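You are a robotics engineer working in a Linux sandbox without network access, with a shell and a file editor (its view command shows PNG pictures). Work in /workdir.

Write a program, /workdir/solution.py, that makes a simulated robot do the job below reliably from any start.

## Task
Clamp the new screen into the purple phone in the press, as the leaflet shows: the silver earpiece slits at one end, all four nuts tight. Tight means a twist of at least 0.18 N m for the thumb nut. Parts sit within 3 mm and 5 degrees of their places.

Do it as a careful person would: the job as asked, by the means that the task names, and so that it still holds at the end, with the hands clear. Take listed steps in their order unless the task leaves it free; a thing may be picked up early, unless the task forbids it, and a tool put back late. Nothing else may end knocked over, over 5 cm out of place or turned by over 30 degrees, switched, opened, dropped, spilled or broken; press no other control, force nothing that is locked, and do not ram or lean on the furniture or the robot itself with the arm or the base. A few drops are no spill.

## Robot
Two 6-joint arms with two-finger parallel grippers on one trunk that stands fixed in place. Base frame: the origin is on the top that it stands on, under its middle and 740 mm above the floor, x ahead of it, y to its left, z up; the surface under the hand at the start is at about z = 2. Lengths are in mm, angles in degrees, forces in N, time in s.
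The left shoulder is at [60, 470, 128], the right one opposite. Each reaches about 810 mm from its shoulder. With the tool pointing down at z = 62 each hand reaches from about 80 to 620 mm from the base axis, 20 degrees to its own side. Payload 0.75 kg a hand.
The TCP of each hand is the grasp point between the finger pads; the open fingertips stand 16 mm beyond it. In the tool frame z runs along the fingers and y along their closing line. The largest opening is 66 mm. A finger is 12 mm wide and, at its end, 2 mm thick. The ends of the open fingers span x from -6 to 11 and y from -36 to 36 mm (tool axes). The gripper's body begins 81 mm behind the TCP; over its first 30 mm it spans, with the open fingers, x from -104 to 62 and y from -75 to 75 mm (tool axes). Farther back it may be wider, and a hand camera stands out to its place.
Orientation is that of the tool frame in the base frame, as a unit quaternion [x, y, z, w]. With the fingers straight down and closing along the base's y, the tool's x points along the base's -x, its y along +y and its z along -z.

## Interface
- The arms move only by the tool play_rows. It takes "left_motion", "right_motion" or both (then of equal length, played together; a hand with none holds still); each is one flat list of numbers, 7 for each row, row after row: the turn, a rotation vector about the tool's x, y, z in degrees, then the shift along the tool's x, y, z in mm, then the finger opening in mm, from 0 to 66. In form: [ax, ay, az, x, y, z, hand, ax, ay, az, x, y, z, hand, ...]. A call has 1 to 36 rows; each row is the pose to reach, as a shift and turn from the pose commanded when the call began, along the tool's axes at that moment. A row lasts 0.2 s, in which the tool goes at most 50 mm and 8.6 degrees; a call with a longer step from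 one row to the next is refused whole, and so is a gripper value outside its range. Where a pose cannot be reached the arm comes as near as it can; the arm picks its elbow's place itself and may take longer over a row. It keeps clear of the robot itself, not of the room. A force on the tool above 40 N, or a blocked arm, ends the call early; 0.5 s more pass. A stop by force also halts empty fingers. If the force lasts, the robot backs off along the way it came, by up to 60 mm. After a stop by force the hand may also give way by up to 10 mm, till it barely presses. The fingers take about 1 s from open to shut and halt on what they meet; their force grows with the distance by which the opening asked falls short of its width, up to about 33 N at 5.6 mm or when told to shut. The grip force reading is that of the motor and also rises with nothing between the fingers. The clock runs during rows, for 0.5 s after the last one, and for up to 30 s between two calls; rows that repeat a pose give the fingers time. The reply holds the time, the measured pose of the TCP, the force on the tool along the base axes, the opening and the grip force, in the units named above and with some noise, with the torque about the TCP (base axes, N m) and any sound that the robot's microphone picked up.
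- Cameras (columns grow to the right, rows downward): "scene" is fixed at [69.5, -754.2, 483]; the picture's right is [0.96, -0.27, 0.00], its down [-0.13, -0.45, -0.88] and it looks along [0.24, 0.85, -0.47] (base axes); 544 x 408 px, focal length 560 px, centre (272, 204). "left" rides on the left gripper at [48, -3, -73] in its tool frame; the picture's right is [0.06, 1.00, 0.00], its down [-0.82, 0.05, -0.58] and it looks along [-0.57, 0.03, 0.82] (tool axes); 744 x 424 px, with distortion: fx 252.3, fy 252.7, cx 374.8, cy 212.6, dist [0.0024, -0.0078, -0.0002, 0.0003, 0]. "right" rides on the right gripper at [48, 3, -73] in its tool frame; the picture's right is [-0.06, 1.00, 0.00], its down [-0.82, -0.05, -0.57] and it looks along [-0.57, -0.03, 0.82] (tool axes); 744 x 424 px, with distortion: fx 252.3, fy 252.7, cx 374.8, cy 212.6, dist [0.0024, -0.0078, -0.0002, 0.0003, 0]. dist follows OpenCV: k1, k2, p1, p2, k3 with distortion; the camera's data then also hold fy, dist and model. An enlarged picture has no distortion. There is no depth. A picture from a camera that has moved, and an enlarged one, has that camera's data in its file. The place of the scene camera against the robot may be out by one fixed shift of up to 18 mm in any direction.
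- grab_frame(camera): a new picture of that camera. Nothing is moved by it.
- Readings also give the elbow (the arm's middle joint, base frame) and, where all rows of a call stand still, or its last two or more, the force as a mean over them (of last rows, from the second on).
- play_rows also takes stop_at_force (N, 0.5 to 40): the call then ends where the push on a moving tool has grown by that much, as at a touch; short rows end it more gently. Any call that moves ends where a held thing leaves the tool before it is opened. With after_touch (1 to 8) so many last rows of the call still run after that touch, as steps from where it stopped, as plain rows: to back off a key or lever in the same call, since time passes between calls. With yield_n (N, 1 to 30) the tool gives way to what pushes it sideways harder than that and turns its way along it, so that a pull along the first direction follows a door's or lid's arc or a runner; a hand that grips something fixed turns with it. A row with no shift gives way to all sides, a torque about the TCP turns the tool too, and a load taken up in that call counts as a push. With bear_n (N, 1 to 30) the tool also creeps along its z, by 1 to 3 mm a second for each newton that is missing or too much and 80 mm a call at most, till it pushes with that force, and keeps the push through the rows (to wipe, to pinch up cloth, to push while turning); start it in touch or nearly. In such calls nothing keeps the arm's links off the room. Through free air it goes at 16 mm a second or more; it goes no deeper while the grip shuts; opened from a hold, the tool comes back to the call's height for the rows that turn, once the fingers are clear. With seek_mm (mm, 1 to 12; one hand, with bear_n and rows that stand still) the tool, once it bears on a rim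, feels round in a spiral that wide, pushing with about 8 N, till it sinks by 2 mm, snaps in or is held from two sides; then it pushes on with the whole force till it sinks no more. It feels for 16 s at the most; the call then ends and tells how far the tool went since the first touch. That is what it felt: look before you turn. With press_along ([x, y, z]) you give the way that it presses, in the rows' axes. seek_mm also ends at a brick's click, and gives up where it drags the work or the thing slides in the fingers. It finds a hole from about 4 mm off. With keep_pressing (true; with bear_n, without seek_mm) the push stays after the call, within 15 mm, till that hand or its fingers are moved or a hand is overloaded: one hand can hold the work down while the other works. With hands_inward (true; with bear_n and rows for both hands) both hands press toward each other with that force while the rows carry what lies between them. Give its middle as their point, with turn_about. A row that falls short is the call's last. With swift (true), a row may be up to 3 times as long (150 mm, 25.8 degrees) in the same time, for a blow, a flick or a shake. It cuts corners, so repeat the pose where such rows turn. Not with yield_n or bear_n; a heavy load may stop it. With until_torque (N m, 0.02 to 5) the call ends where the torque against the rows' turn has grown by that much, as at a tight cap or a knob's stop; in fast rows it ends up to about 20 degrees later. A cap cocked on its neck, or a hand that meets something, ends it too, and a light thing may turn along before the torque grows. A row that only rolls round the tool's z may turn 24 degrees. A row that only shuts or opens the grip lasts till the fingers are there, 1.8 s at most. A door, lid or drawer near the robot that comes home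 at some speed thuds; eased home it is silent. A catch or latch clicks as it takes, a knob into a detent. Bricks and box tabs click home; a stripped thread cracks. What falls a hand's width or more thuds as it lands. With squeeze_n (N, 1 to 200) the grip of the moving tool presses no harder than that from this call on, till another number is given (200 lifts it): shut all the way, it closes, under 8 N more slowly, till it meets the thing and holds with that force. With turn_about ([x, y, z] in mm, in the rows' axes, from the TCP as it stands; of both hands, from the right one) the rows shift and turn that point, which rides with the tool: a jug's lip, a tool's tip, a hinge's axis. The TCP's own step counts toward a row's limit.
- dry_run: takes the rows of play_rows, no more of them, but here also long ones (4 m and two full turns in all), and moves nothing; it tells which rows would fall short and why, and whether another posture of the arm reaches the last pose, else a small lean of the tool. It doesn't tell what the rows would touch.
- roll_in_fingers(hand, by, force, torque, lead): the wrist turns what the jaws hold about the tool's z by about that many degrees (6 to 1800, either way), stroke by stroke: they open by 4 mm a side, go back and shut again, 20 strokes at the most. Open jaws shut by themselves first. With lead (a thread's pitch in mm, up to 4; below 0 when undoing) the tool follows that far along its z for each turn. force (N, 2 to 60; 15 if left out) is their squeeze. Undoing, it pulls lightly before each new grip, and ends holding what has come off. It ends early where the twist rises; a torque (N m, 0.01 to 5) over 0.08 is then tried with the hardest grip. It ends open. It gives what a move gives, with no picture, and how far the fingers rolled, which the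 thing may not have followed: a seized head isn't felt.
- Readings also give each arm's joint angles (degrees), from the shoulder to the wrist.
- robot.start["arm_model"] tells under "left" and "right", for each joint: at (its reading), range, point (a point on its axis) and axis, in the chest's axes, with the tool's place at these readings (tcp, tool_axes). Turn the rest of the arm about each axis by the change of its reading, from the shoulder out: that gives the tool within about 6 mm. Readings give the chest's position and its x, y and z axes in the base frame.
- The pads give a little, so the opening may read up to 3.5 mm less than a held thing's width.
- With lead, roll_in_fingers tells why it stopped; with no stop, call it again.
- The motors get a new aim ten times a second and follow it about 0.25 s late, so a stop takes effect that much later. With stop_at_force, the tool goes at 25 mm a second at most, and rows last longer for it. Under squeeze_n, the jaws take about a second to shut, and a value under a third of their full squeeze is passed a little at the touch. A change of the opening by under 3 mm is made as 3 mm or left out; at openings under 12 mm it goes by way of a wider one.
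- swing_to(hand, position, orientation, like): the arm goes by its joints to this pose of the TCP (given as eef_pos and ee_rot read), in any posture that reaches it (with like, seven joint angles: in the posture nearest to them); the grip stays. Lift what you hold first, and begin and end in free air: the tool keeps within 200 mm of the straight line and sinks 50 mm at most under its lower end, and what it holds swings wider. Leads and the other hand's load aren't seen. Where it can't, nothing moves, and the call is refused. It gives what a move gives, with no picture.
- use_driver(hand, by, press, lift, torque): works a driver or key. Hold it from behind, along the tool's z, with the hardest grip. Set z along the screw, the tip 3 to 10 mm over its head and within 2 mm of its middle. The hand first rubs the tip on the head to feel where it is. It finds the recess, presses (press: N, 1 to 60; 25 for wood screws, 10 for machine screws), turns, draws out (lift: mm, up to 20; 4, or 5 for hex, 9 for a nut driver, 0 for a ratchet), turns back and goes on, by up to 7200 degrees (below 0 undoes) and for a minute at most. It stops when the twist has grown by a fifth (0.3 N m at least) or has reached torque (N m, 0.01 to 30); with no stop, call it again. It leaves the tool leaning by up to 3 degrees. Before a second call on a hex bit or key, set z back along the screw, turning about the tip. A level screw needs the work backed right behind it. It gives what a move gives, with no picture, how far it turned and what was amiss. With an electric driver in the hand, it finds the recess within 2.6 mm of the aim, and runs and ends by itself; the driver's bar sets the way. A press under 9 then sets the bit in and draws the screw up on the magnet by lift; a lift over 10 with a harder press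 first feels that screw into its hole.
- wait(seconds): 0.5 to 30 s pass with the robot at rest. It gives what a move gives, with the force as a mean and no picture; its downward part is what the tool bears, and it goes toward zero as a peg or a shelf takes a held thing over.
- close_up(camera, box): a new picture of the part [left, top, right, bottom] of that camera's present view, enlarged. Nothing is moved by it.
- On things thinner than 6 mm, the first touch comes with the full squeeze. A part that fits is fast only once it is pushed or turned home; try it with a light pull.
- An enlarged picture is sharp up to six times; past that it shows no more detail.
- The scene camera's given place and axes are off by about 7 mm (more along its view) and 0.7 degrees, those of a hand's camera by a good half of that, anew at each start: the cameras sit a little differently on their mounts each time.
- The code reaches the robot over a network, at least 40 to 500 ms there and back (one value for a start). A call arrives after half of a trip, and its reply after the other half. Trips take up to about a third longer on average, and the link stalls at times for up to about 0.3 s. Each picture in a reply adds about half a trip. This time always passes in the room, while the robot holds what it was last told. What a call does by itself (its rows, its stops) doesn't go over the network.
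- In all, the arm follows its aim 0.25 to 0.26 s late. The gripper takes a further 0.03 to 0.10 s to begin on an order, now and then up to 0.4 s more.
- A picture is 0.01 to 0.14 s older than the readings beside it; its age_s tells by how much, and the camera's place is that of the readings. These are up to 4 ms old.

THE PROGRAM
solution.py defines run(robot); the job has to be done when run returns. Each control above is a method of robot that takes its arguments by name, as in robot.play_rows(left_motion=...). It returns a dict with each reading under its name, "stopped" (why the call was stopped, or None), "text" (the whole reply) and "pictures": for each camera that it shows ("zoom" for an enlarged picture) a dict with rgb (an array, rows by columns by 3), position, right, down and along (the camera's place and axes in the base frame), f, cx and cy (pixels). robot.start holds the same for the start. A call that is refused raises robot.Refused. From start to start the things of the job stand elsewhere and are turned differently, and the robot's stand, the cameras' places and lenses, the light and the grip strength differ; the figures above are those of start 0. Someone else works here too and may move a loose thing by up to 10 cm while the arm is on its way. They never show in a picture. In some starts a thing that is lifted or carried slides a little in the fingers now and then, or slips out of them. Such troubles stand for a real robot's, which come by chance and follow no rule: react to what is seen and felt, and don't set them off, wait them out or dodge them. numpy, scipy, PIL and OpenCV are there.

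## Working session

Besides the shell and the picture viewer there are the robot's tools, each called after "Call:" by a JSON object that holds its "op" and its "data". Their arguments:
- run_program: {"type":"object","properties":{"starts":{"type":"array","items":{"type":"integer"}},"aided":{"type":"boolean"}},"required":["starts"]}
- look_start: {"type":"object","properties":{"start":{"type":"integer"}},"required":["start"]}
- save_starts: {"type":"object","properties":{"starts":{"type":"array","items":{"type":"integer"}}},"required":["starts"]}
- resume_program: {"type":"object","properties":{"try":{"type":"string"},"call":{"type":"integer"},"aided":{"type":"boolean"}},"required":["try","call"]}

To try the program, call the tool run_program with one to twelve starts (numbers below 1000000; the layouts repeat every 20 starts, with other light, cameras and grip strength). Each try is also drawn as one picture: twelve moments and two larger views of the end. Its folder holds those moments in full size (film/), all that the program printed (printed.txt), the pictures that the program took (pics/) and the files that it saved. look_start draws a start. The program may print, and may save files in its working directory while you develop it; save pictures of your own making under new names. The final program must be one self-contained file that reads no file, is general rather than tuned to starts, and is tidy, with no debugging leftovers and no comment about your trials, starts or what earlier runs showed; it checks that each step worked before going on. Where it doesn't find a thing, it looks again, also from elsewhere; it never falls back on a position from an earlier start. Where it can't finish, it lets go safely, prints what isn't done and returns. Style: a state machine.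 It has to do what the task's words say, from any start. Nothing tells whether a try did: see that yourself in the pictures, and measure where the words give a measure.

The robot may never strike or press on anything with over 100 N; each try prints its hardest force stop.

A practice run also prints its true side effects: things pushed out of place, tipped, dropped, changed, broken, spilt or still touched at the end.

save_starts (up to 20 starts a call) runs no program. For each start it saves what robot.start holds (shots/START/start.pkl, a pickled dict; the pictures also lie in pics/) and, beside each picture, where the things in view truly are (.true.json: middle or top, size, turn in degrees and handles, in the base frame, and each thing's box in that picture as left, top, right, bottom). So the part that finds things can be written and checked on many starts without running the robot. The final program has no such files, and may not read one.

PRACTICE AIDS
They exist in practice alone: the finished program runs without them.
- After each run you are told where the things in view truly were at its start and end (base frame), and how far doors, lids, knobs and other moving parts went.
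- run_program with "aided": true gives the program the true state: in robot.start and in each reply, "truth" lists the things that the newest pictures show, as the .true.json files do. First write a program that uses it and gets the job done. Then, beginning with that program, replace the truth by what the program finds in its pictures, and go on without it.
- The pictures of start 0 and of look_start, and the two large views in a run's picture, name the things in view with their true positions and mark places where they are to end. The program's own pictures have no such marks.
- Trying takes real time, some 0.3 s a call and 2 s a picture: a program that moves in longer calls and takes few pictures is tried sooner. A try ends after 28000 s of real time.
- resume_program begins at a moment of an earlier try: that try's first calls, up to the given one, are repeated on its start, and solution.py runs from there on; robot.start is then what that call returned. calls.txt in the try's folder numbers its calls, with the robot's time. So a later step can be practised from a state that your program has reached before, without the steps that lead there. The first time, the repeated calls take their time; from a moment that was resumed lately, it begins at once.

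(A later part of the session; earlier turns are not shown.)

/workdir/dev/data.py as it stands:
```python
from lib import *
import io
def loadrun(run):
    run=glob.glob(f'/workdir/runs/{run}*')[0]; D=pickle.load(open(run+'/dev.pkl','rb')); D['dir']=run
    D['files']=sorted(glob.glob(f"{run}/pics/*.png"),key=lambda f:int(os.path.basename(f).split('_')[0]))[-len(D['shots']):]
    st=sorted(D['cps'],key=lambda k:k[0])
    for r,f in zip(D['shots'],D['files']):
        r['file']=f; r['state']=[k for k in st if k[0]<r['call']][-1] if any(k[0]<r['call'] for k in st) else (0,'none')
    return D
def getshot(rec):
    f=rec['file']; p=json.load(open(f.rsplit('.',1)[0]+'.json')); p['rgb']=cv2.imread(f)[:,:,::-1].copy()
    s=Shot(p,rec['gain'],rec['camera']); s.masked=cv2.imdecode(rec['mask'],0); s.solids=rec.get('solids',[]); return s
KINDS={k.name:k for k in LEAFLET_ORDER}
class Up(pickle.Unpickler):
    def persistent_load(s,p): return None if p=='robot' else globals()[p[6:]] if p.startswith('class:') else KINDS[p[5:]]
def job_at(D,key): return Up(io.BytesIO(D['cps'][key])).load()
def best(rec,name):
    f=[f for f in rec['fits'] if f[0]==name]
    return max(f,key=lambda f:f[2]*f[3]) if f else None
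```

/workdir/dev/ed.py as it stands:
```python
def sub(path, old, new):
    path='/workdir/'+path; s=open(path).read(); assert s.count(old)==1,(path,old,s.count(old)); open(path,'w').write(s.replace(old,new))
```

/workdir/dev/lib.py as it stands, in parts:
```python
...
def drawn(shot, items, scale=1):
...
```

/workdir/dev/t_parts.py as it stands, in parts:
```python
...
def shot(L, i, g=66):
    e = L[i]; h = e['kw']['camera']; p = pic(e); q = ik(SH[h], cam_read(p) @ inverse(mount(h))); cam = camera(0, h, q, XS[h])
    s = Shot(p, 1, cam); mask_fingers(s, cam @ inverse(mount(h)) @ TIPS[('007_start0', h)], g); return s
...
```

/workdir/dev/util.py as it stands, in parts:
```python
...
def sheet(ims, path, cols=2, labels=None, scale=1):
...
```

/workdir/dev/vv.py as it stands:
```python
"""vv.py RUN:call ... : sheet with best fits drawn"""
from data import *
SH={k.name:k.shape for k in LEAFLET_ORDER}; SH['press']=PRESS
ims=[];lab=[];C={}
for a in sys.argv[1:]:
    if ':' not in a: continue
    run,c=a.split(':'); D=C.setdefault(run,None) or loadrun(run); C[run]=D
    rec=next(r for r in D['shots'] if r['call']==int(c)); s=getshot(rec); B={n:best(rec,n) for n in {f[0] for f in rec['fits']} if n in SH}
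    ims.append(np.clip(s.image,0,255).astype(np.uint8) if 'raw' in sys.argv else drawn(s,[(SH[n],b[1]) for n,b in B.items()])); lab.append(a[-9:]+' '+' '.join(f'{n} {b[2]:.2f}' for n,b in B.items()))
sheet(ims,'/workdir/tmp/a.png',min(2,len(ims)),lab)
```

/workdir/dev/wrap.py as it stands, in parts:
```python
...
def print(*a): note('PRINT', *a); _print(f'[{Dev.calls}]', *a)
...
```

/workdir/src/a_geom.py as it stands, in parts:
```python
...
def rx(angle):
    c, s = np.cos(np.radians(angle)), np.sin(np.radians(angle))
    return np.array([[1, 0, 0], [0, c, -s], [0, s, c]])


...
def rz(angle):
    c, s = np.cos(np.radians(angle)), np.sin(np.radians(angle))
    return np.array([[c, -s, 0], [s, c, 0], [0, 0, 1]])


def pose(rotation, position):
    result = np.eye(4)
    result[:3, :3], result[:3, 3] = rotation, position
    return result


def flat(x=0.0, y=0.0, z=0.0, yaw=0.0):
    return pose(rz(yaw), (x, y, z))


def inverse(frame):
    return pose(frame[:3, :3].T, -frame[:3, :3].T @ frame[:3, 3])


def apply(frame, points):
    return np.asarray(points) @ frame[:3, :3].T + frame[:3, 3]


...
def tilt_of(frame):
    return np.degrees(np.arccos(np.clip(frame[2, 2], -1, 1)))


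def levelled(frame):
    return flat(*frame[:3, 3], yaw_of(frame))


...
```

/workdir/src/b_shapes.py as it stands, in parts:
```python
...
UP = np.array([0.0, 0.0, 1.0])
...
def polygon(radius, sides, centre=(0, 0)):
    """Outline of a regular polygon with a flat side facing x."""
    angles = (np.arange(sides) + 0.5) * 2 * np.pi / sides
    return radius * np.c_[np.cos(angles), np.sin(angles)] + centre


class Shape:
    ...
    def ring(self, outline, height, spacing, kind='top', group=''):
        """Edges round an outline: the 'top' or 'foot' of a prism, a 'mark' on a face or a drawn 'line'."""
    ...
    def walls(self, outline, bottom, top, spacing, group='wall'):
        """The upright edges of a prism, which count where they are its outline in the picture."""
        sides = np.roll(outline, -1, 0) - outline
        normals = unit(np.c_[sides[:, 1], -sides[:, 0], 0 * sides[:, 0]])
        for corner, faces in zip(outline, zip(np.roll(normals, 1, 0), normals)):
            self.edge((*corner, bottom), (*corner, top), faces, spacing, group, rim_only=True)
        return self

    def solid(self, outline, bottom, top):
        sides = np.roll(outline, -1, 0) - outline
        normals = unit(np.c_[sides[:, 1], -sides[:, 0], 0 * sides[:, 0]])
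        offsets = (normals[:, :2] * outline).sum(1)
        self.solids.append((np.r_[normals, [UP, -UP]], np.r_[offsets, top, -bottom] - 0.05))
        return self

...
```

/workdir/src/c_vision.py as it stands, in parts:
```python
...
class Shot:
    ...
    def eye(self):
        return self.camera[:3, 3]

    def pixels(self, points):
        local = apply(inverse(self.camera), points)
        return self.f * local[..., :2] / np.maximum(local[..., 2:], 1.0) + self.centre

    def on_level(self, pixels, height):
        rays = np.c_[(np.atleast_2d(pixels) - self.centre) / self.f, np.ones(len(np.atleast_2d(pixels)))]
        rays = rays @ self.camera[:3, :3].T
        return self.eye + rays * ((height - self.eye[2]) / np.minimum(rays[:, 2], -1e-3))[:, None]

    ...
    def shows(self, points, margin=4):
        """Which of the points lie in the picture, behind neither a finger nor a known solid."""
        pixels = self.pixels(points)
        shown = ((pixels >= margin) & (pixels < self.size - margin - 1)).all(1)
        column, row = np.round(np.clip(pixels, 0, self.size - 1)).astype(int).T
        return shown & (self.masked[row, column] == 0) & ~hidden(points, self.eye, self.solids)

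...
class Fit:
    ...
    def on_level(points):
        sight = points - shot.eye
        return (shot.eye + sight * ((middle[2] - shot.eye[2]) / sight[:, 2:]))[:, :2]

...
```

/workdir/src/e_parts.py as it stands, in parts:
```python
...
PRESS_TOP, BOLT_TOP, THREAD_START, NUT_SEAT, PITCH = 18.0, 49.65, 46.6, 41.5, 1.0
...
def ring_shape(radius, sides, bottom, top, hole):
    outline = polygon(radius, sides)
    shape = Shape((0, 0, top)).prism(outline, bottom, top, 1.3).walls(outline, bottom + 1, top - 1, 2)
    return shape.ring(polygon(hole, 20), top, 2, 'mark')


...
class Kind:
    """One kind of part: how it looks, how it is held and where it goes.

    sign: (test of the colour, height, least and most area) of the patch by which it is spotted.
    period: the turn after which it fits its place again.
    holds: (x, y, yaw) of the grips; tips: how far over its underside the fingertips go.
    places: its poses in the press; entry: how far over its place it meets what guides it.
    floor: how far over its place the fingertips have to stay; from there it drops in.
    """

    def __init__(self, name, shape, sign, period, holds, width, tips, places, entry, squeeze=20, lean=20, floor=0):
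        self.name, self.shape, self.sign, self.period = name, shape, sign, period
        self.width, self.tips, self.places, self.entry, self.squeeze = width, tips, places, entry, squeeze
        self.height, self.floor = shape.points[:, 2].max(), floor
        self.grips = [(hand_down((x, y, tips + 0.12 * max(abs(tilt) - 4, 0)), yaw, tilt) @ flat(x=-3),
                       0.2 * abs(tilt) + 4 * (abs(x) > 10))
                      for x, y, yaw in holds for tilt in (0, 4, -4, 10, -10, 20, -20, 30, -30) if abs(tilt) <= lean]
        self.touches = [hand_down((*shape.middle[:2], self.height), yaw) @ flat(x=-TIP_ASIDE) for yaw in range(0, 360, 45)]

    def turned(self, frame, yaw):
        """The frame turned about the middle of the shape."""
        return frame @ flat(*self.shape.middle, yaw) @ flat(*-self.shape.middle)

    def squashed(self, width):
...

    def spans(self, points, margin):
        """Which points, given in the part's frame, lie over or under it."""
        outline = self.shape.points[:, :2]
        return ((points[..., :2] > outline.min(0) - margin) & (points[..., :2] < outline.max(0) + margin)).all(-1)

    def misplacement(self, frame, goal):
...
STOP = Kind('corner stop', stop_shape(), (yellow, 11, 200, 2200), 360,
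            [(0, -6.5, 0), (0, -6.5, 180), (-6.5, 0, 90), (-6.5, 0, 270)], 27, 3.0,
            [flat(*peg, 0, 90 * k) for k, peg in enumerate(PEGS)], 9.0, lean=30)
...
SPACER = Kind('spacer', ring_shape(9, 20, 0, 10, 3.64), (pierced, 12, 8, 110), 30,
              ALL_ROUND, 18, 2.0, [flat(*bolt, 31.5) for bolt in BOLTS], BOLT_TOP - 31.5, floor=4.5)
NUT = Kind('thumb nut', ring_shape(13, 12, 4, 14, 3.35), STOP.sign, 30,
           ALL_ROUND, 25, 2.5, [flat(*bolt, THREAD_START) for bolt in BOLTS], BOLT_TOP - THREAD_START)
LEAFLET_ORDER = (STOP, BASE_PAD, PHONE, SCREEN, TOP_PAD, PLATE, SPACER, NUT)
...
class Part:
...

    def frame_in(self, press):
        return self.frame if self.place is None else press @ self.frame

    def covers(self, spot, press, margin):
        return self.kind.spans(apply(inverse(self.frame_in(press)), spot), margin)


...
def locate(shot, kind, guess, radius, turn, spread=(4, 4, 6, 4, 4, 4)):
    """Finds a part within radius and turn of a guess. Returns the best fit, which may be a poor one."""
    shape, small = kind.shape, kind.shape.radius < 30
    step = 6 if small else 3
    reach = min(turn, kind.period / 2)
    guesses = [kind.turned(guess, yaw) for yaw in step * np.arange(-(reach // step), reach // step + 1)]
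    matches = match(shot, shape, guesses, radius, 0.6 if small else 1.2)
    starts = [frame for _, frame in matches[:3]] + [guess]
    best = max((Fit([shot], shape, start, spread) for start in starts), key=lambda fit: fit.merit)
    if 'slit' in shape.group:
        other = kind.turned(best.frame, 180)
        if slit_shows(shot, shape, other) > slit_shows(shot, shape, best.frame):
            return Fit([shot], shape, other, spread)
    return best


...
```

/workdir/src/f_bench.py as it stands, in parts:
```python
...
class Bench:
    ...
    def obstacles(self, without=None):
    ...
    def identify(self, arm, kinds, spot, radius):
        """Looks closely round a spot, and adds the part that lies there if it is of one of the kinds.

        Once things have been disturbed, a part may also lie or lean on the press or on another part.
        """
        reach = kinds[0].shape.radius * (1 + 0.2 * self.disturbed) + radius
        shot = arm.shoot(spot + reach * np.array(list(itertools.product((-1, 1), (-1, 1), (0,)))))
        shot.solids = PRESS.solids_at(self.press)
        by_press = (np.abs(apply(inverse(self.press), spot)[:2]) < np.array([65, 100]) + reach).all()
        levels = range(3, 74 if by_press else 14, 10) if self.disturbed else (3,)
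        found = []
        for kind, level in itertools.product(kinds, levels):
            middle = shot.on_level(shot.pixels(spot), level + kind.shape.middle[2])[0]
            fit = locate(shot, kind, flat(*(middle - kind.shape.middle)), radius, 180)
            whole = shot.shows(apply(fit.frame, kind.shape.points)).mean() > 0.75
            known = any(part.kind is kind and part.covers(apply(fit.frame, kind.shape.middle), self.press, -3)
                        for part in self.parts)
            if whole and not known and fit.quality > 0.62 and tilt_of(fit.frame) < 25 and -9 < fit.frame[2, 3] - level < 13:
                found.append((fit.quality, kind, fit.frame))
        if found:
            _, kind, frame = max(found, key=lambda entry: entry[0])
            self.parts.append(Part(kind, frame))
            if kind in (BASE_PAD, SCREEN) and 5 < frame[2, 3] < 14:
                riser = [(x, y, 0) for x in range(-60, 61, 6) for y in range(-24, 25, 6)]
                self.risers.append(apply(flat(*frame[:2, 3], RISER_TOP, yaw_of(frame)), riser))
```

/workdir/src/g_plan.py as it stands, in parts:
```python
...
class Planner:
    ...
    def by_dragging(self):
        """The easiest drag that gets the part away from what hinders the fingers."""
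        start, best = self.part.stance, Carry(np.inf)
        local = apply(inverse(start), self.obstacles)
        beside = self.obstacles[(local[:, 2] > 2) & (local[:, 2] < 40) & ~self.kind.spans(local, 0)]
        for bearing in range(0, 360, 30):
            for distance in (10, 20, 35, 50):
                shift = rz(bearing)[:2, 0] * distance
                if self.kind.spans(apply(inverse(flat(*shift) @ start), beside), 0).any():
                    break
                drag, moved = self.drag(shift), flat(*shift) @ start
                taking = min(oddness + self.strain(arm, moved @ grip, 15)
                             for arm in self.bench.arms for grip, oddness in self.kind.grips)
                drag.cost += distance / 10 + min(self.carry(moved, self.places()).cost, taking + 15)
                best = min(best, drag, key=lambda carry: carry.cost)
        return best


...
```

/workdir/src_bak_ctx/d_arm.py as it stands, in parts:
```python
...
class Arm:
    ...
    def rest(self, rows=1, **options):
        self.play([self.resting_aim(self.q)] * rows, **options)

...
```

View /workdir/tmp/a.png

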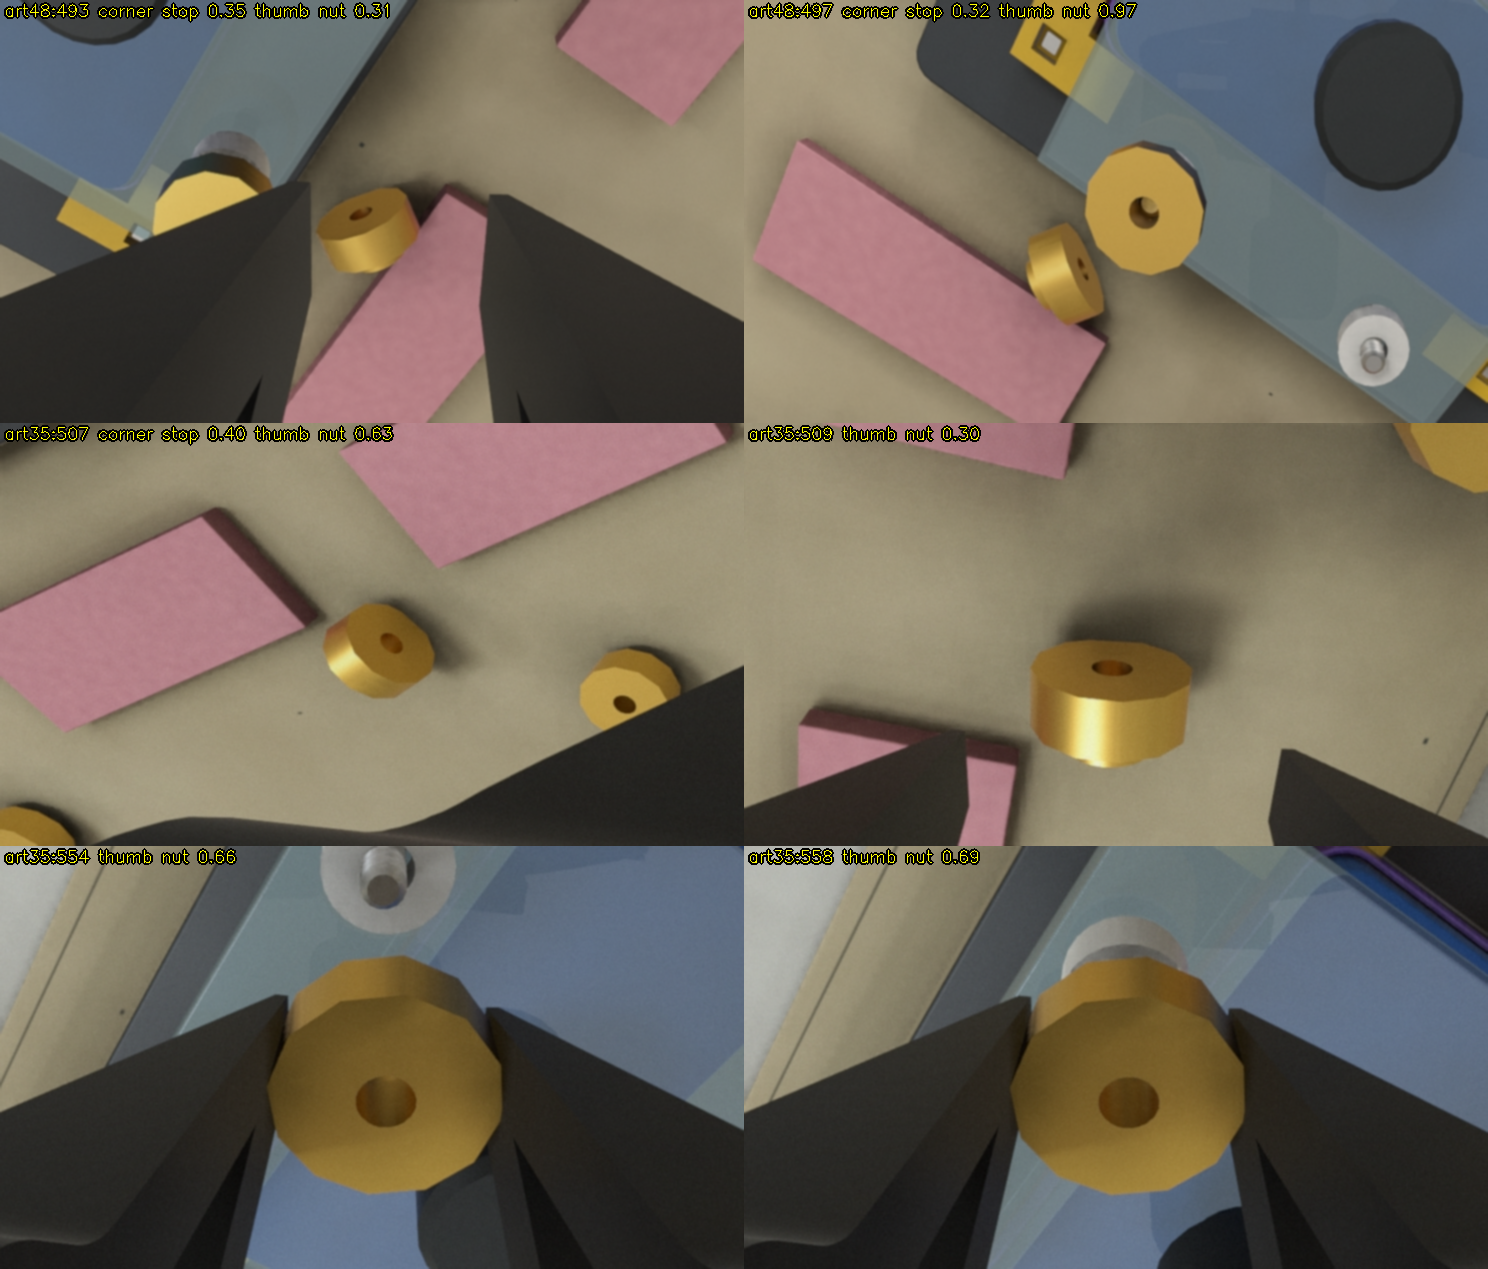

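```bash
cd /workdir && for s in 35 42 43 44 47 49; do echo "== $s"; grep -B11 "thumb nut does not go in" runs/032_start$s/notes.txt | grep "hover\|sink\|wiggle\|BOLT\|locate\|^--" | cut -c1-150; done | head -75
```

```text
== 35
[554 1001]   locate thumb nut q0.66 n54 [170.76 101.01  79.33] gap [-0.71  0.43  4.77  0.04 -0.07 -0.42] tilt 0.9
[556 1001]   BOLT [0.43 0.17] q0.66 n25
[557 1004]   hover 1 miss [ 0.06  0.11  0.07  0.2   0.49 -1.11] trim [-0.05  0.06 -0.21  0.06  0.19 -0.22] F [-0.3, 0.3, 1.8]
[558 1004]   locate thumb nut q0.69 n56 [162.69 113.71  68.97] gap [ 0.1  -0.02  4.33  0.03 -0.03 -0.08] tilt 0.2
[564 1016]   hover 6 miss [ 0.23 -0.12  0.24  1.34  0.23 -0.21] trim [ 0.03 -0.22  0.03 -0.14 -0.05 -0.05] F [-0.4, 0.0, 2.5]
[565 1018]   sink z 64.7 miss [-0.15 -0.23  0.14  1.99 -0.45  4.69] F [1.1, -0.7, 13.5] w 23.4
[566 1021]   wiggle (1.5, 2) moved [-0.38 -0.11  0.1   0.13 -0.31 -0.06] F [0.3, 0.7, 11.6]
[567 1024]   wiggle (2.5, 4) moved [ 0.1   0.03  0.   -0.01 -0.07 -0.01] F [0.5, -0.2, 10.6]
--
[601 1082]   locate thumb nut q0.97 n78 [252.58  64.88  87.54] gap [-0.23 -0.5   6.55  0.1   0.09  1.59] tilt 0.5
[603 1082]   BOLT [0.58 0.3 ] q0.79 n31
[607 1091]   hover 4 miss [-0.05  0.16 -0.14  0.33 -0.83  0.13] trim [-0.26 -0.05 -0.35 -0.14  0.21 -0.07] F [1.2, 3.3, 2.4]
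[608 1091]   locate thumb nut q0.99 n80 [255.22  49.56  69.1 ] gap [ 0.64 -0.19  7.2  -0.    0.83 -1.18] tilt 0.6
[613 1101]   hover 5 miss [-0.07 -0.14 -0.12  0.5   0.25 -0.6 ] trim [-0.36  0.28 -0.57  0.    0.43 -0.08] F [-0.1, 2.7, 5.7]
[614 1103]   sink z 65.9 miss [-0.07 -0.14 -0.12  0.5   0.25  6.45] F [1.0, 3.0, 9.8] w 23.4
[615 1106]   wiggle (1.5, 2) moved [ 0.41 -0.05 -0.03 -0.16  0.02 -0.02] F [-1.1, -3.0, 7.1]
[616 1108]   wiggle (2.5, 4) moved [ 0.32 -0.02 -0.02  0.13  0.59  0.07] F [-2.9, -9.2, 3.8]
--
[620 1114]   locate thumb nut q1.00 n81 [251.33  65.55  83.76] gap [ 0.52 -0.12  7.   -0.03  0.82 -1.17] tilt 0.7
[622 1114]   BOLT [ 0.64 -0.06] q0.85 n33
[623 1117]   hover 1 miss [0.07 0.13 0.05 0.05 0.51 2.21] trim [-0.36  0.21 -0.12 -0.12  0.06 -0.04] F [-0.1, 1.9, 2.6]
[624 1117]   locate thumb nut q0.99 n81 [255.06  50.16  72.35] gap [ 0.01 -0.06  7.15  0.02 -0.   -0.01] tilt 0.1
[630 1129]   hover 6 miss [-0.24  0.14  0.04 -0.28 -1.22 -3.27] trim [-0.26 -0.02 -0.28 -0.06  0.17  0.16] F [1.8, 4.1, 2.2]
[631 1131]   sink z 67.0 miss [-0.06  0.07  0.02 -0.14 -1.16  3.81] F [0.3, -0.8, 7.1] w 23.4
[632 1134]   wiggle (1.5, 2) moved [0. 0. 0. 0. 0. 0.] F [-0.8, -2.4, 5.6]
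[633 1136]   wiggle (2.5, 4) moved [ 0.22  0.03 -0.22  0.02  0.17 -0.15] F [-1.5, -5.9, 3.5]
== 42
[486 762]   locate thumb nut q1.00 n85 [224.56  62.94  83.14] gap [-0.09 -0.04  0.6   0.27 -0.03 -0.28] tilt 0.2
[488 762]   BOLT [0.11 0.46] q0.80 n33
[490 767]   hover 2 miss [ 0.11 -0.02 -0.05 -0.04  0.49  0.29] trim [ 0.08 -0.2   0.31  0.16 -0.12 -0.09] F [0.0, -3.5, 0.2]
[491 767]   locate thumb nut q1.00 n85 [208.88  61.97  70.49] gap [-0.04 -0.02  0.62 -0.03 -0.01  0.06] tilt 0.1
[496 776]   hover 5 miss [0.11 0.07 0.15 0.23 0.01 0.2 ] trim [ 0.14 -0.1  -0.08  0.01  0.2   0.  ] F [1.1, 4.3, 2.1]
[497 777]   sink z 68.4 miss [ 0.24 -0.29  0.23  1.09 -0.15  4.33] F [0.6, 6.7, 9.1] w 23.8
[498 780]   wiggle (1.5, 2) moved [ 0.23 -0.1  -0.04  0.15  0.14 -0.  ] F [0.2, -1.9, 4.5]
[499 782]   wiggle (2.5, 4) moved [ 0.23 -0.11 -0.08  0.05  0.03 -0.  ] F [-0.6, -7.9, 2.7]
== 43
[522 834]   locate thumb nut q0.94 n79 [211.31 112.97  80.73] gap [-0.07  0.07 -0.27  0.95  1.55 -0.1 ] tilt 0.2
[524 834]   BOLT [0.11 0.28] q0.83 n34
[527 840]   hover 3 miss [ 0.07  0.24 -0.07  1.02  0.12  1.12] trim [-0.01  0.28 -0.77  0.07  0.58  0.17] F [0.9, 0.3, 3.1]
[528 840]   locate thumb nut q0.96 n80 [204.43  99.22  71.31] gap [ 1.03 -0.78 -1.13  0.2   0.33  0.04] tilt 1.2
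[533 849]   hover 5 miss [-0.34  0.21 -0.03  0.52 -0.3   0.42] trim [-0.02  0.22 -0.76  0.17  0.57 -0.11] F [0.9, -1.4, 1.6]
[534 850]   sink z 68.8 miss [ 0.3  -0.09  0.16  1.42  2.11  4.09] F [1.2, 5.1, 7.3] w 25.0
[535 853]   wiggle (1.5, 2) moved [ 0.26 -0.26 -0.02  0.1   0.17 -0.08] F [1.3, 3.5, 6.1]
[536 856]   wiggle (2.5, 4) moved [ 0.11 -0.05 -0.05 -0.07 -0.17 -0.1 ] F [-0.2, -2.5, 4.5]
== 44
[486 792]   locate thumb nut q0.99 n78 [159.41  59.71  81.13] gap [ 0.08 -0.27  0.63 -0.39 -0.77  0.12] tilt 0.3
[488 792]   BOLT [0. 0.] q0.37 n13
[489 795]   hover 1 miss [-0.2  -0.07  0.11 -0.6   0.35 -2.66] trim [ 0.02 -0.09 -0.18  0.11  0.3  -0.1 ] F [1.0, 6.5, 4.9]
[490 795]   locate thumb nut q0.99 n78 [149.53  46.98  67.46] gap [ 0.14  0.09  0.9  -0.03  0.   -0.05] tilt 0.1
[494 803]   hover 4 miss [ 0.03  0.09 -0.11  0.06 -0.19 -0.59] trim [ 0.04  0.15 -0.16  0.08  0.31 -0.19] F [0.9, 1.2, 2.4]
[495 804]   sink z 65.9 miss [ 0.23  0.06 -0.11  0.25  0.26  4.56] F [1.6, 4.8, 11.1] w 23.6
[496 807]   wiggle (1.5, 2) moved [ 0.2  -0.04  0.29 -0.01  0.16  0.  ] F [-0.2, -3.3, 6.1]
[497 810]   wiggle (2.5, 4) moved [ 0.11  0.08 -0.12 -0.03  0.03 -0.01] F [-1.1, -6.4, 5.3]
== 47
[442 704]   locate thumb nut q0.96 n73 [162.55 149.6   80.07] gap [-0.2  -0.06  1.33  0.43 -0.54  0.03] tilt 0.4
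[444 704]   BOLT [0.29 0.18] q0.75 n24
[445 706]   hover 1 miss [ 0.15  0.15 -0.13  0.27  0.15 -1.31] trim [ 0.01 -0.19  0.02  0.    0.19 -0.03] F [-0.2, -0.8, 1.9]
[446 706]   locate thumb nut q0.97 n75 [151.46 164.74  68.8 ] gap [-0.05  0.04  1.36 -0.01 -0.04 -0.05] tilt 0.2
[452 717]   hover 6 miss [ 0.11 -0.05 -0.02 -0.01 -0.86  0.88] trim [ 0.   -0.47  0.23 -0.01  0.01 -0.03] F [-0.3, -1.2, 2.1]
[453 719]   sink z 64.3 miss [-0.73 -0.39 -0.08  0.47 -2.03  4.72] F [-0.6, 1.6, 13.3] w 23.3
[454 721]   wiggle (1.5, 2) moved [-0.19 -0.06 -0.    0.01 -0.06 -0.03] F [0.9, -2.5, 13.3]
[455 724]   wiggle (2.5, 4) moved [-0.12  0.05 -0.15  0.07 -0.04 -0.02] F [-0.3, 0.3, 9.6]
== 49
[416 700]   locate thumb nut q0.99 n77 [210.36  10.17  81.5 ] gap [ 0.34  0.02 -0.06  0.25  0.33  0.14] tilt 0.2
[418 700]   BOLT [0.11 0.2 ] q0.66 n23
[421 707]   hover 3 miss [0.11 0.02 0.06 0.91 0.44 2.27] trim [-0.15 -0.05  0.05  0.09  0.08  0.1 ] F [1.2, -0.3, 2.2]
[422 707]   locate thumb nut q0.95 n74 [203.85  -5.02  72.34] gap [ 0.18  0.07 -0.15  0.    0.07 -0.08] tilt 0.3
[428 718]   hover 6 miss [ 0.15  0.12  0.03 -0.14  0.15  0.46] trim [ 0.02  0.02 -0.13 -0.1   0.15  0.23] F [0.8, 0.4, 2.3]
[429 720]   sink z 65.3 miss [ 0.24  0.09 -0.06  0.13  0.6   4.11] F [1.2, 2.7, 8.0] w 23.5
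[430 722]   wiggle (1.5, 2) moved [ 0.48 -0.14  0.01  0.1   0.15 -0.1 ] F [-0.5, -0.5, 8.2]
[431 725]   wiggle (2.5, 4) moved [-0.03 -0.09  0.03  0.03  0.   -0.08] F [-0.7, -4.7, 6.4]
```

```bash
cd /workdir && for f in runs/0{1[5-9],2[0-9],3[0-9]}_*/notes.txt; do awk -v f=$(basename $(dirname $f)) '/STATE approach/{k=$5" "$6} /STATE/{s=$4} /PRINT Setback.*held thing/{print f, k, s, $1}' $f; done | sed 's/ left\| right//' | awk '{printf "%s; ", $0} END{print ""}'; cat src/b_shapes.py
```

```text
018_start13 screen align [237; 018_start3 screen grasp [222; 026_start21 thumb nut bring [487; 026_start22 thumb nut bring [570; 026_start23 phone bring [226; 026_start24 phone bring [209; 026_start24 phone align [235; 026_start26 phone bring [275; 029_start32 phone bring [223; 029_start32 phone align [243; 029_start32 screen align [293; 029_start32 screen grasp [319; 029_start32 screen grasp [342; 029_start32 screen grasp [451; 029_start32 screen grasp [488; 029_start32 screen grasp [546; 029_start34 base pad bring [190; 032_start35 thumb nut bring [487; 032_start42 thumb nut grasp [465; 032_start43 screen align [244; 032_start44 base pad align [210; 032_start44 thumb nut grasp [601; 032_start48 corner stop align [179; 032_start48 thumb nut grasp [445; 032_start48 thumb nut bring [486; 
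# ---------------------------------------------------------------------------------------------
# Shapes: the edges that a camera can see of a thing, and the solids that hide what lies behind
# ---------------------------------------------------------------------------------------------

UP = np.array([0.0, 0.0, 1.0])


def rounded(length, width, radius, centre=(0, 0), steps=4):
    """Outline of a rectangle with round corners, counter-clockwise."""
    corners = []
    for k, (sx, sy) in enumerate(((1, 1), (-1, 1), (-1, -1), (1, -1))):
        for angle in np.radians(90 * k + np.linspace(0, 90, steps + 1 if radius else 1)):
            corners.append((sx * (length / 2 - radius) + radius * np.cos(angle),
                            sy * (width / 2 - radius) + radius * np.sin(angle)))
    return np.array(corners) + centre


def polygon(radius, sides, centre=(0, 0)):
    """Outline of a regular polygon with a flat side facing x."""
    angles = (np.arange(sides) + 0.5) * 2 * np.pi / sides
    return radius * np.c_[np.cos(angles), np.sin(angles)] + centre


class Shape:
    """Edge points, each with the normals of its two faces, and convex solids.

    tint, if given, tests the colours just inside and just outside the edges of the top face.
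    """

    def __init__(self, middle=(0, 0, 0), tint=None):
        self.middle, self.tint = np.array(middle, float), tint
        self.points, self.tangents, self.faces = np.zeros((0, 3)), np.zeros((0, 3)), np.zeros((0, 2, 3))
        self.line, self.rim_only, self.group = np.zeros(0, bool), np.zeros(0, bool), np.zeros(0, 'U8')
        self.solids = []

    def edge(self, start, end, faces, spacing, group='', line=False, rim_only=False):
        start, end = np.array(start, float), np.array(end, float)
        count = max(1, int(np.linalg.norm(end - start) / spacing))
        shares = (np.arange(count) + 0.5) / count
        self.points = np.r_[self.points, start + shares[:, None] * (end - start)]
        self.tangents = np.r_[self.tangents, [unit(end - start)] * count]
        self.faces = np.r_[self.faces, [faces] * count]
        self.line = np.r_[self.line, [line] * count]
        self.rim_only = np.r_[self.rim_only, [rim_only] * count]
        self.group = np.r_[self.group, [group] * count]
        return self

    def ring(self, outline, height, spacing, kind='top', group=''):
        """Edges round an outline: the 'top' or 'foot' of a prism, a 'mark' on a face or a drawn 'line'."""
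        for a, b in zip(outline, np.roll(outline, -1, 0)):
            if np.linalg.norm(b - a) > 0.01:
                side = unit(np.array([b[1] - a[1], a[0] - b[0], 0]))
                faces = {'top': (UP, side), 'foot': (side, side)}.get(kind, (UP, UP))
                self.edge((*a, height), (*b, height), faces, spacing, group or kind, line=kind == 'line')
        return self

    def walls(self, outline, bottom, top, spacing, group='wall'):
        """The upright edges of a prism, which count where they are its outline in the picture."""
        sides = np.roll(outline, -1, 0) - outline
        normals = unit(np.c_[sides[:, 1], -sides[:, 0], 0 * sides[:, 0]])
        for corner, faces in zip(outline, zip(np.roll(normals, 1, 0), normals)):
            self.edge((*corner, bottom), (*corner, top), faces, spacing, group, rim_only=True)
        return self

    def solid(self, outline, bottom, top):
        sides = np.roll(outline, -1, 0) - outline
        normals = unit(np.c_[sides[:, 1], -sides[:, 0], 0 * sides[:, 0]])
        offsets = (normals[:, :2] * outline).sum(1)
        self.solids.append((np.r_[normals, [UP, -UP]], np.r_[offsets, top, -bottom] - 0.05))
        return self

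    def prism(self, outline, bottom, top, spacing):
        return self.ring(outline, top, spacing).ring(outline, bottom, spacing, 'foot').solid(outline, bottom, top)

    @property
    def radius(self):
        return np.linalg.norm(self.points - self.middle, axis=1).max()

    def visible_from(self, eye):
        facing = np.einsum('nfk,nk->nf', self.faces, unit(eye - self.points))
        seen = np.where(self.rim_only, facing[:, 0] * facing[:, 1] < 0, facing.max(1) > 0.08)
        seen[seen] = ~hidden(self.points[seen], eye, self.solids)
        return seen

    def solids_at(self, frame, margin=0.0):
        turned = [(normals @ frame[:3, :3].T, offsets) for normals, offsets in self.solids]
        return [(normals, offsets + normals @ frame[:3, 3] + margin) for normals, offsets in turned]
```

```bash
cd /workdir/dev && python3 -c "
from data import *
for r,a,b in (('026_start25',436,470),('026_start21',485,530)):
    D=loadrun(r); print(r,[(x['call'],x['state'][1],round(max([f[2] for f in x['fits'] if f[0]=='thumb nut'] or [0]),2)) for x in D['shots'] if a<x['call']<b])"; grep -h "PRINT" ../runs/026_start25/notes.txt ../runs/026_start21/notes.txt | cut -c1-120 | head
```

```text
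026_start25 [(443, 'inspect', 0.28), (444, 'inspect', 0.3), (446, 'seek', 0), (447, 'seek', 0.82), (449, 'approach', 0.92), (451, 'approach', 0.99), (458, 'align', 0.58), (459, 'align', 0.77), (460, 'align', 0), (464, 'align', 1.0), (465, 'align', 0)]
026_start21 [(492, 'seek', 0), (493, 'seek', 0.39), (494, 'seek', 0.04), (496, 'seek', 0), (497, 'seek', 0.43), (498, 'seek', 0.04), (502, 'survey', 0), (504, 'survey', 0), (506, 'survey', 0), (509, 'survey', 0), (511, 'survey', 0), (512, 'survey', 0.35), (514, 'survey', 0), (517, 'survey', 0), (519, 'survey', 0), (521, 'survey', 0), (523, 'survey', 0), (526, 'survey', 0), (527, 'survey', 0.36), (529, 'survey', 0)]
[133 246] PRINT The corner stop is not where it should be.
[444 804] PRINT The thumb nut is not where it should be.
[520 952] PRINT Not done: 1 x thumb nut to place, 4 x thumb nut to tighten.
[292 453] PRINT The top pad does not sit well.
[328 506] PRINT Setback in align: the pressure plate is not seen in the fingers
[333 512] PRINT Setback in align: the pressure plate is not seen in the fingers
[338 518] PRINT Setback in align: the pressure plate is not seen in the fingers
[343 524] PRINT Setback in align: the pressure plate is not seen in the fingers
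[487 766] PRINT Setback in bring: the right arm was stopped: stopped in row 5 (right hand): the held thing left the tool
[489 768] PRINT The thumb nut is not where it should be.
```

```bash
cd /workdir/dev && python3 vv.py 026_start25:443 026_start25:447 026_start21:493 026_start21:497 raw
```

```text
(no output)
```

View /workdir/tmp/a.png

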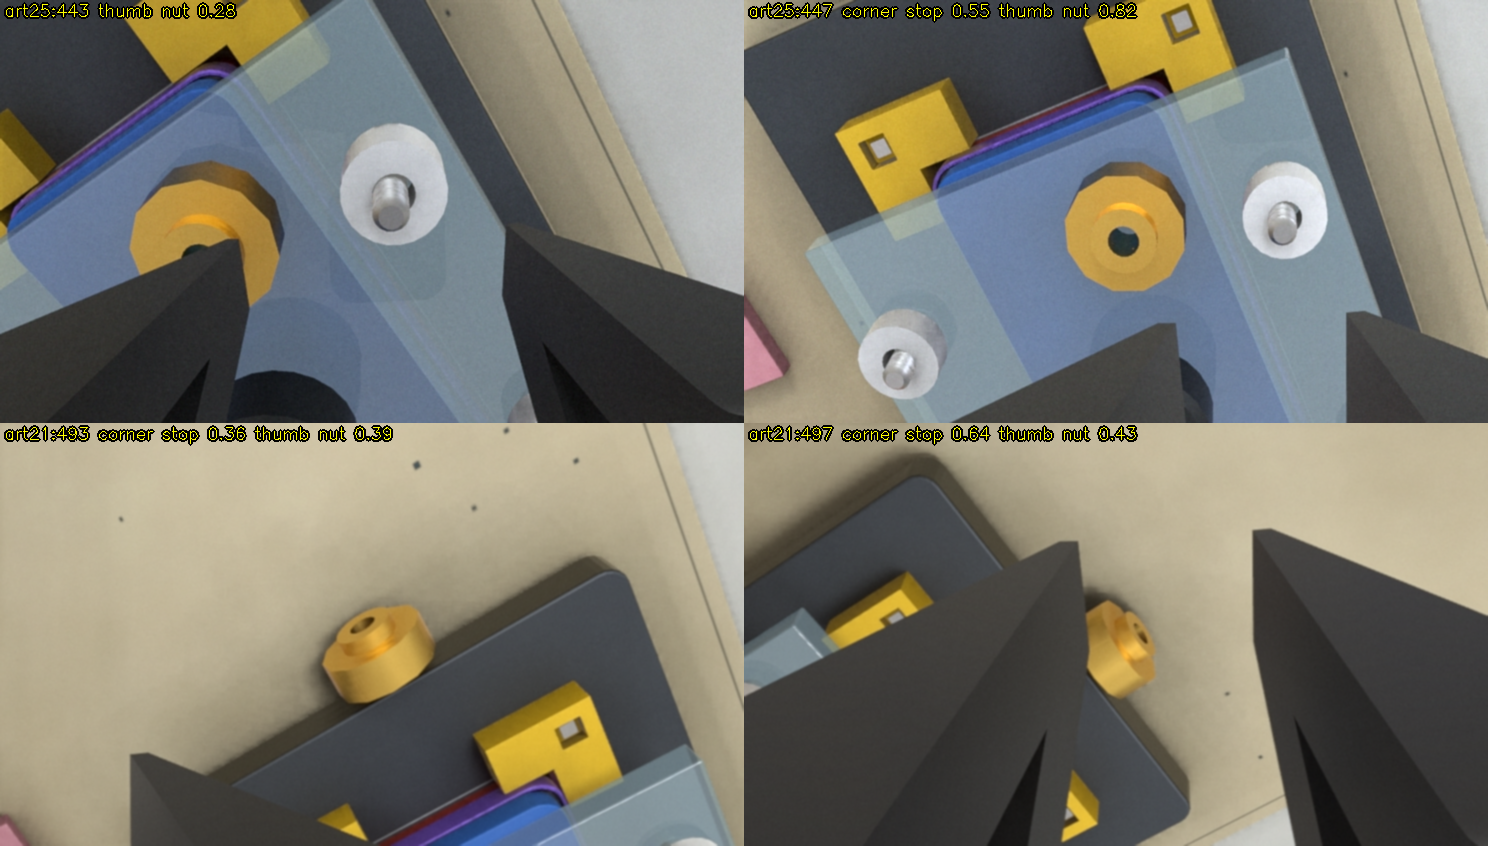

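```bash
cd /workdir/dev && python3 - <<'E'
from ed import sub
sub('src/b_shapes.py','''"""Edges round an outline: the 'top' or 'foot' of a prism, a 'mark' on a face or a drawn 'line'."""''',
 '''"""Edges round an outline: a prism's 'top' or 'foot', a 'mark' on it or 'under' it, or a drawn 'line'."""''')
sub('src/b_shapes.py',"faces = {'top': (UP, side), 'foot': (side, side)}.get(kind, (UP, UP))","faces = {'top': (UP, side), 'foot': (-UP, side), 'under': (-UP, -UP)}.get(kind, (UP, UP))")
sub('src/e_parts.py','''    return shape.ring(polygon(hole, 20), top, 2, 'mark')
''','''    return shape.ring(polygon(hole, 20), top, 2, 'mark').ring(polygon(hole, 20), 0, 2, 'under')


def nut_shape():
    boss = polygon(7, 24)
    return ring_shape(13, 12, 4, 14, 3.35).ring(boss, 0, 2, 'foot').walls(boss, 0, 4, 2).solid(boss, 0, 4)
''')
sub('src/e_parts.py',"ring_shape(13, 12, 4, 14, 3.35), STOP.sign","nut_shape(), STOP.sign")
sub('src/e_parts.py','''        """The frame turned about the middle of the shape."""
        return frame @ flat(*self.shape.middle, yaw) @ flat(*-self.shape.middle)
''','''        """The frame turned about the upright line through the middle of the shape."""
        middle = apply(frame, self.shape.middle)
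        return flat(*middle, yaw) @ flat(*-middle) @ frame

    def resting(self, rotation, spot):
        """The pose in which the part, turned by a rotation, has its middle over a spot and rests on its level."""
        lowest = min((self.shape.points @ rotation[2]).min(), 0)
        return pose(rotation, spot - (*(rotation @ self.shape.middle)[:2], lowest))
''')
sub('src/e_parts.py','''    def spans(self, points, margin):
        """Which points, given in the part's frame, lie over or under it."""
        outline = self.shape.points[:, :2]
        return ((points[..., :2] > outline.min(0) - margin) & (points[..., :2] < outline.max(0) + margin)).all(-1)
''','''    def spans(self, frame, points, margin=0):
        """Which points lie over or under the part in a pose."""
        outline, spots = (apply(inverse(levelled(frame)), them)[..., :2] for them in (apply(frame, self.shape.points), points))
        return ((spots > outline.min(0) - margin) & (spots < outline.max(0) + margin)).all(-1)
''')
sub('src/e_parts.py',"return self.kind.spans(apply(inverse(self.frame_in(press)), spot), margin)","return self.kind.spans(self.frame_in(press), spot, margin)")
sub('src/e_parts.py','''    floor: how far over its place the fingertips have to stay; from there it drops in.
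    """

    def __init__(self, name, shape, sign, period, holds, width, tips, places, entry, squeeze=20, lean=20, floor=0):
        self.name, self.shape, self.sign, self.period = name, shape, sign, period
''','''    floor: how far over its place the fingertips have to stay; from there it drops in.
    falls: the rotations, other than upright, in which it may come to rest.
    """

    def __init__(self, name, shape, sign, period, holds, width, tips, places, entry,
                 squeeze=20, lean=20, floor=0, falls=()):
        self.name, self.shape, self.sign, self.period, self.falls = name, shape, sign, period, falls
''')
sub('src/e_parts.py',"BOLT_TOP - 31.5, floor=4.5)","BOLT_TOP - 31.5, floor=4.5, falls=(rx(90),))")
sub('src/e_parts.py',"BOLT_TOP - THREAD_START)","BOLT_TOP - THREAD_START,\n           falls=(rx(90), rx(90) @ rz(15), rx(180)))")
sub('src/e_parts.py','''    def frame_in(self, press):''','''    @property
    def fallen(self):
        return bool(self.kind.falls) and tilt_of(self.frame) > 25

    def frame_in(self, press):''')
sub('src/e_parts.py',"reach = min(turn, kind.period / 2)","reach = min(turn, kind.period / 2 if tilt_of(guess) < 25 else 180)")
sub('src/g_plan.py','''        local = apply(inverse(start), self.obstacles)
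        beside = self.obstacles[(local[:, 2] > 2) & (local[:, 2] < 40) & ~self.kind.spans(local, 0)]
''','''        heights = apply(inverse(start), self.obstacles)[:, 2]
        beside = self.obstacles[(heights > 2) & (heights < 40) & ~self.kind.spans(start, self.obstacles)]
''')
sub('src/g_plan.py',"if self.kind.spans(apply(inverse(flat(*shift) @ start), beside), 0).any():","if self.kind.spans(flat(*shift) @ start, beside).any():")
sub('src/f_bench.py','''        for kind, level in itertools.product(kinds, levels):
            middle = shot.on_level(shot.pixels(spot), level + kind.shape.middle[2])[0]
            fit = locate(shot, kind, flat(*(middle - kind.shape.middle)), radius, 180)
            whole = shot.shows(apply(fit.frame, kind.shape.points)).mean() > 0.75
            known = any(part.kind is kind and part.covers(apply(fit.frame, kind.shape.middle), self.press, -3)
                        for part in self.parts)
            if whole and not known and fit.quality > 0.62 and tilt_of(fit.frame) < 25 and -9 < fit.frame[2, 3] - level < 13:
                found.append((fit.quality, kind, fit.frame))
''','''        for kind, level in itertools.product(kinds, levels):
            for rotation in (np.eye(3), *kind.falls * self.disturbed):
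                below = shot.on_level(shot.pixels(spot), level + kind.height)[0] - kind.height * UP
                guess = kind.resting(rotation, below)
                fit = locate(shot, kind, guess, radius, 180)
                whole = shot.shows(apply(fit.frame, kind.shape.points)).mean() > 0.75
                known = any(part.kind is kind and part.covers(apply(fit.frame, kind.shape.middle), self.press, -3)
                            for part in self.parts)
                likely = abs(tilt_of(fit.frame) - tilt_of(guess)) < 25 and -9 < fit.frame[2, 3] - guess[2, 3] < 13
                if whole and not known and likely and fit.quality > 0.62:
                    found.append((fit.quality, kind, fit.frame))
''')
E
cat > t_fall.py <<'E'
from data import *
import time
C={}; ims=[]; lab=[]
for a in sys.argv[1:]:
    run,c=a.split(':'); D=C.setdefault(run,None) or loadrun(run); C[run]=D
    rec=next(r for r in D['shots'] if r['call']==int(c)); s=getshot(rec)
    gs=[f[4] for f in rec['fits'] if f[0]=='thumb nut']; m=np.array([apply(g,NUT.shape.middle) for g in gs]); spot=m[0] if len(m)<8 else m[np.argmin(m[:,2])]
    px=s.pixels(spot); res=[]; t=time.time()
    for k,rot in enumerate((np.eye(3),*NUT.falls)):
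        r=[]
        for level in range(3,74,10):
            guess=NUT.resting(rot,s.on_level(px,level+14)[0]-14*UP); f=locate(s,NUT,guess,12.5,180)
            if abs(tilt_of(f.frame) - tilt_of(guess)) < 25 and -9 < f.frame[2, 3] - guess[2, 3] < 13: r.append(f)
        f=max(r,key=lambda f:f.merit); res.append(f)
    print(a,' | '.join(f'q{f.quality:.2f} n{f.count} t{tilt_of(f.frame):.0f} z{apply(f.frame,NUT.shape.points)[:,2].min():.0f}' for f in res),round(time.time()-t,1))
    f=max(res,key=lambda f:f.merit); ims.append(drawn(s,[(NUT.shape,f.frame)])); lab.append(a)
sheet(ims,'/workdir/tmp/a.png',2,lab)
E
python3 t_fall.py 026_start25:447 026_start21:493 026_start21:497 032_start48:493 032_start35:507 032_start35:543 032_start48:452 032_start48:497
```

```text
026_start25:447 q0.82 n89 t1 z45 | q0.31 n42 t91 z72 | q0.39 n50 t89 z74 | q0.94 n128 t180 z49 3.9
026_start21:493 q0.36 n41 t5 z4 | q0.95 n128 t90 z4 | q0.92 n124 t90 z4 | q0.35 n50 t176 z12 4.3
026_start21:497 q0.46 n32 t1 z11 | q0.95 n105 t90 z2 | q0.96 n108 t90 z2 | q0.38 n29 t178 z23 4.1
032_start48:493 q0.31 n28 t4 z34 | q0.88 n103 t90 z2 | q0.89 n101 t90 z2 | q0.26 n35 t177 z13 4.1
032_start35:507 q0.63 n71 t8 z1 | q0.96 n97 t90 z2 | q0.95 n96 t90 z2 | q0.40 n51 t174 z5 4.1
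032_start35:543 q0.61 n72 t8 z4 | q0.94 n111 t91 z3 | q0.95 n107 t91 z3 | q0.48 n67 t174 z11 4.2
032_start48:452 q1.00 n108 t0 z3 | q0.32 n40 t90 z8 | q0.29 n38 t88 z2 | q0.68 n92 t180 z7 4.0
032_start48:497 q0.97 n100 t1 z65 | q0.37 n28 t87 z1 | q0.39 n30 t87 z1 | q0.62 n81 t179 z69 3.7
```

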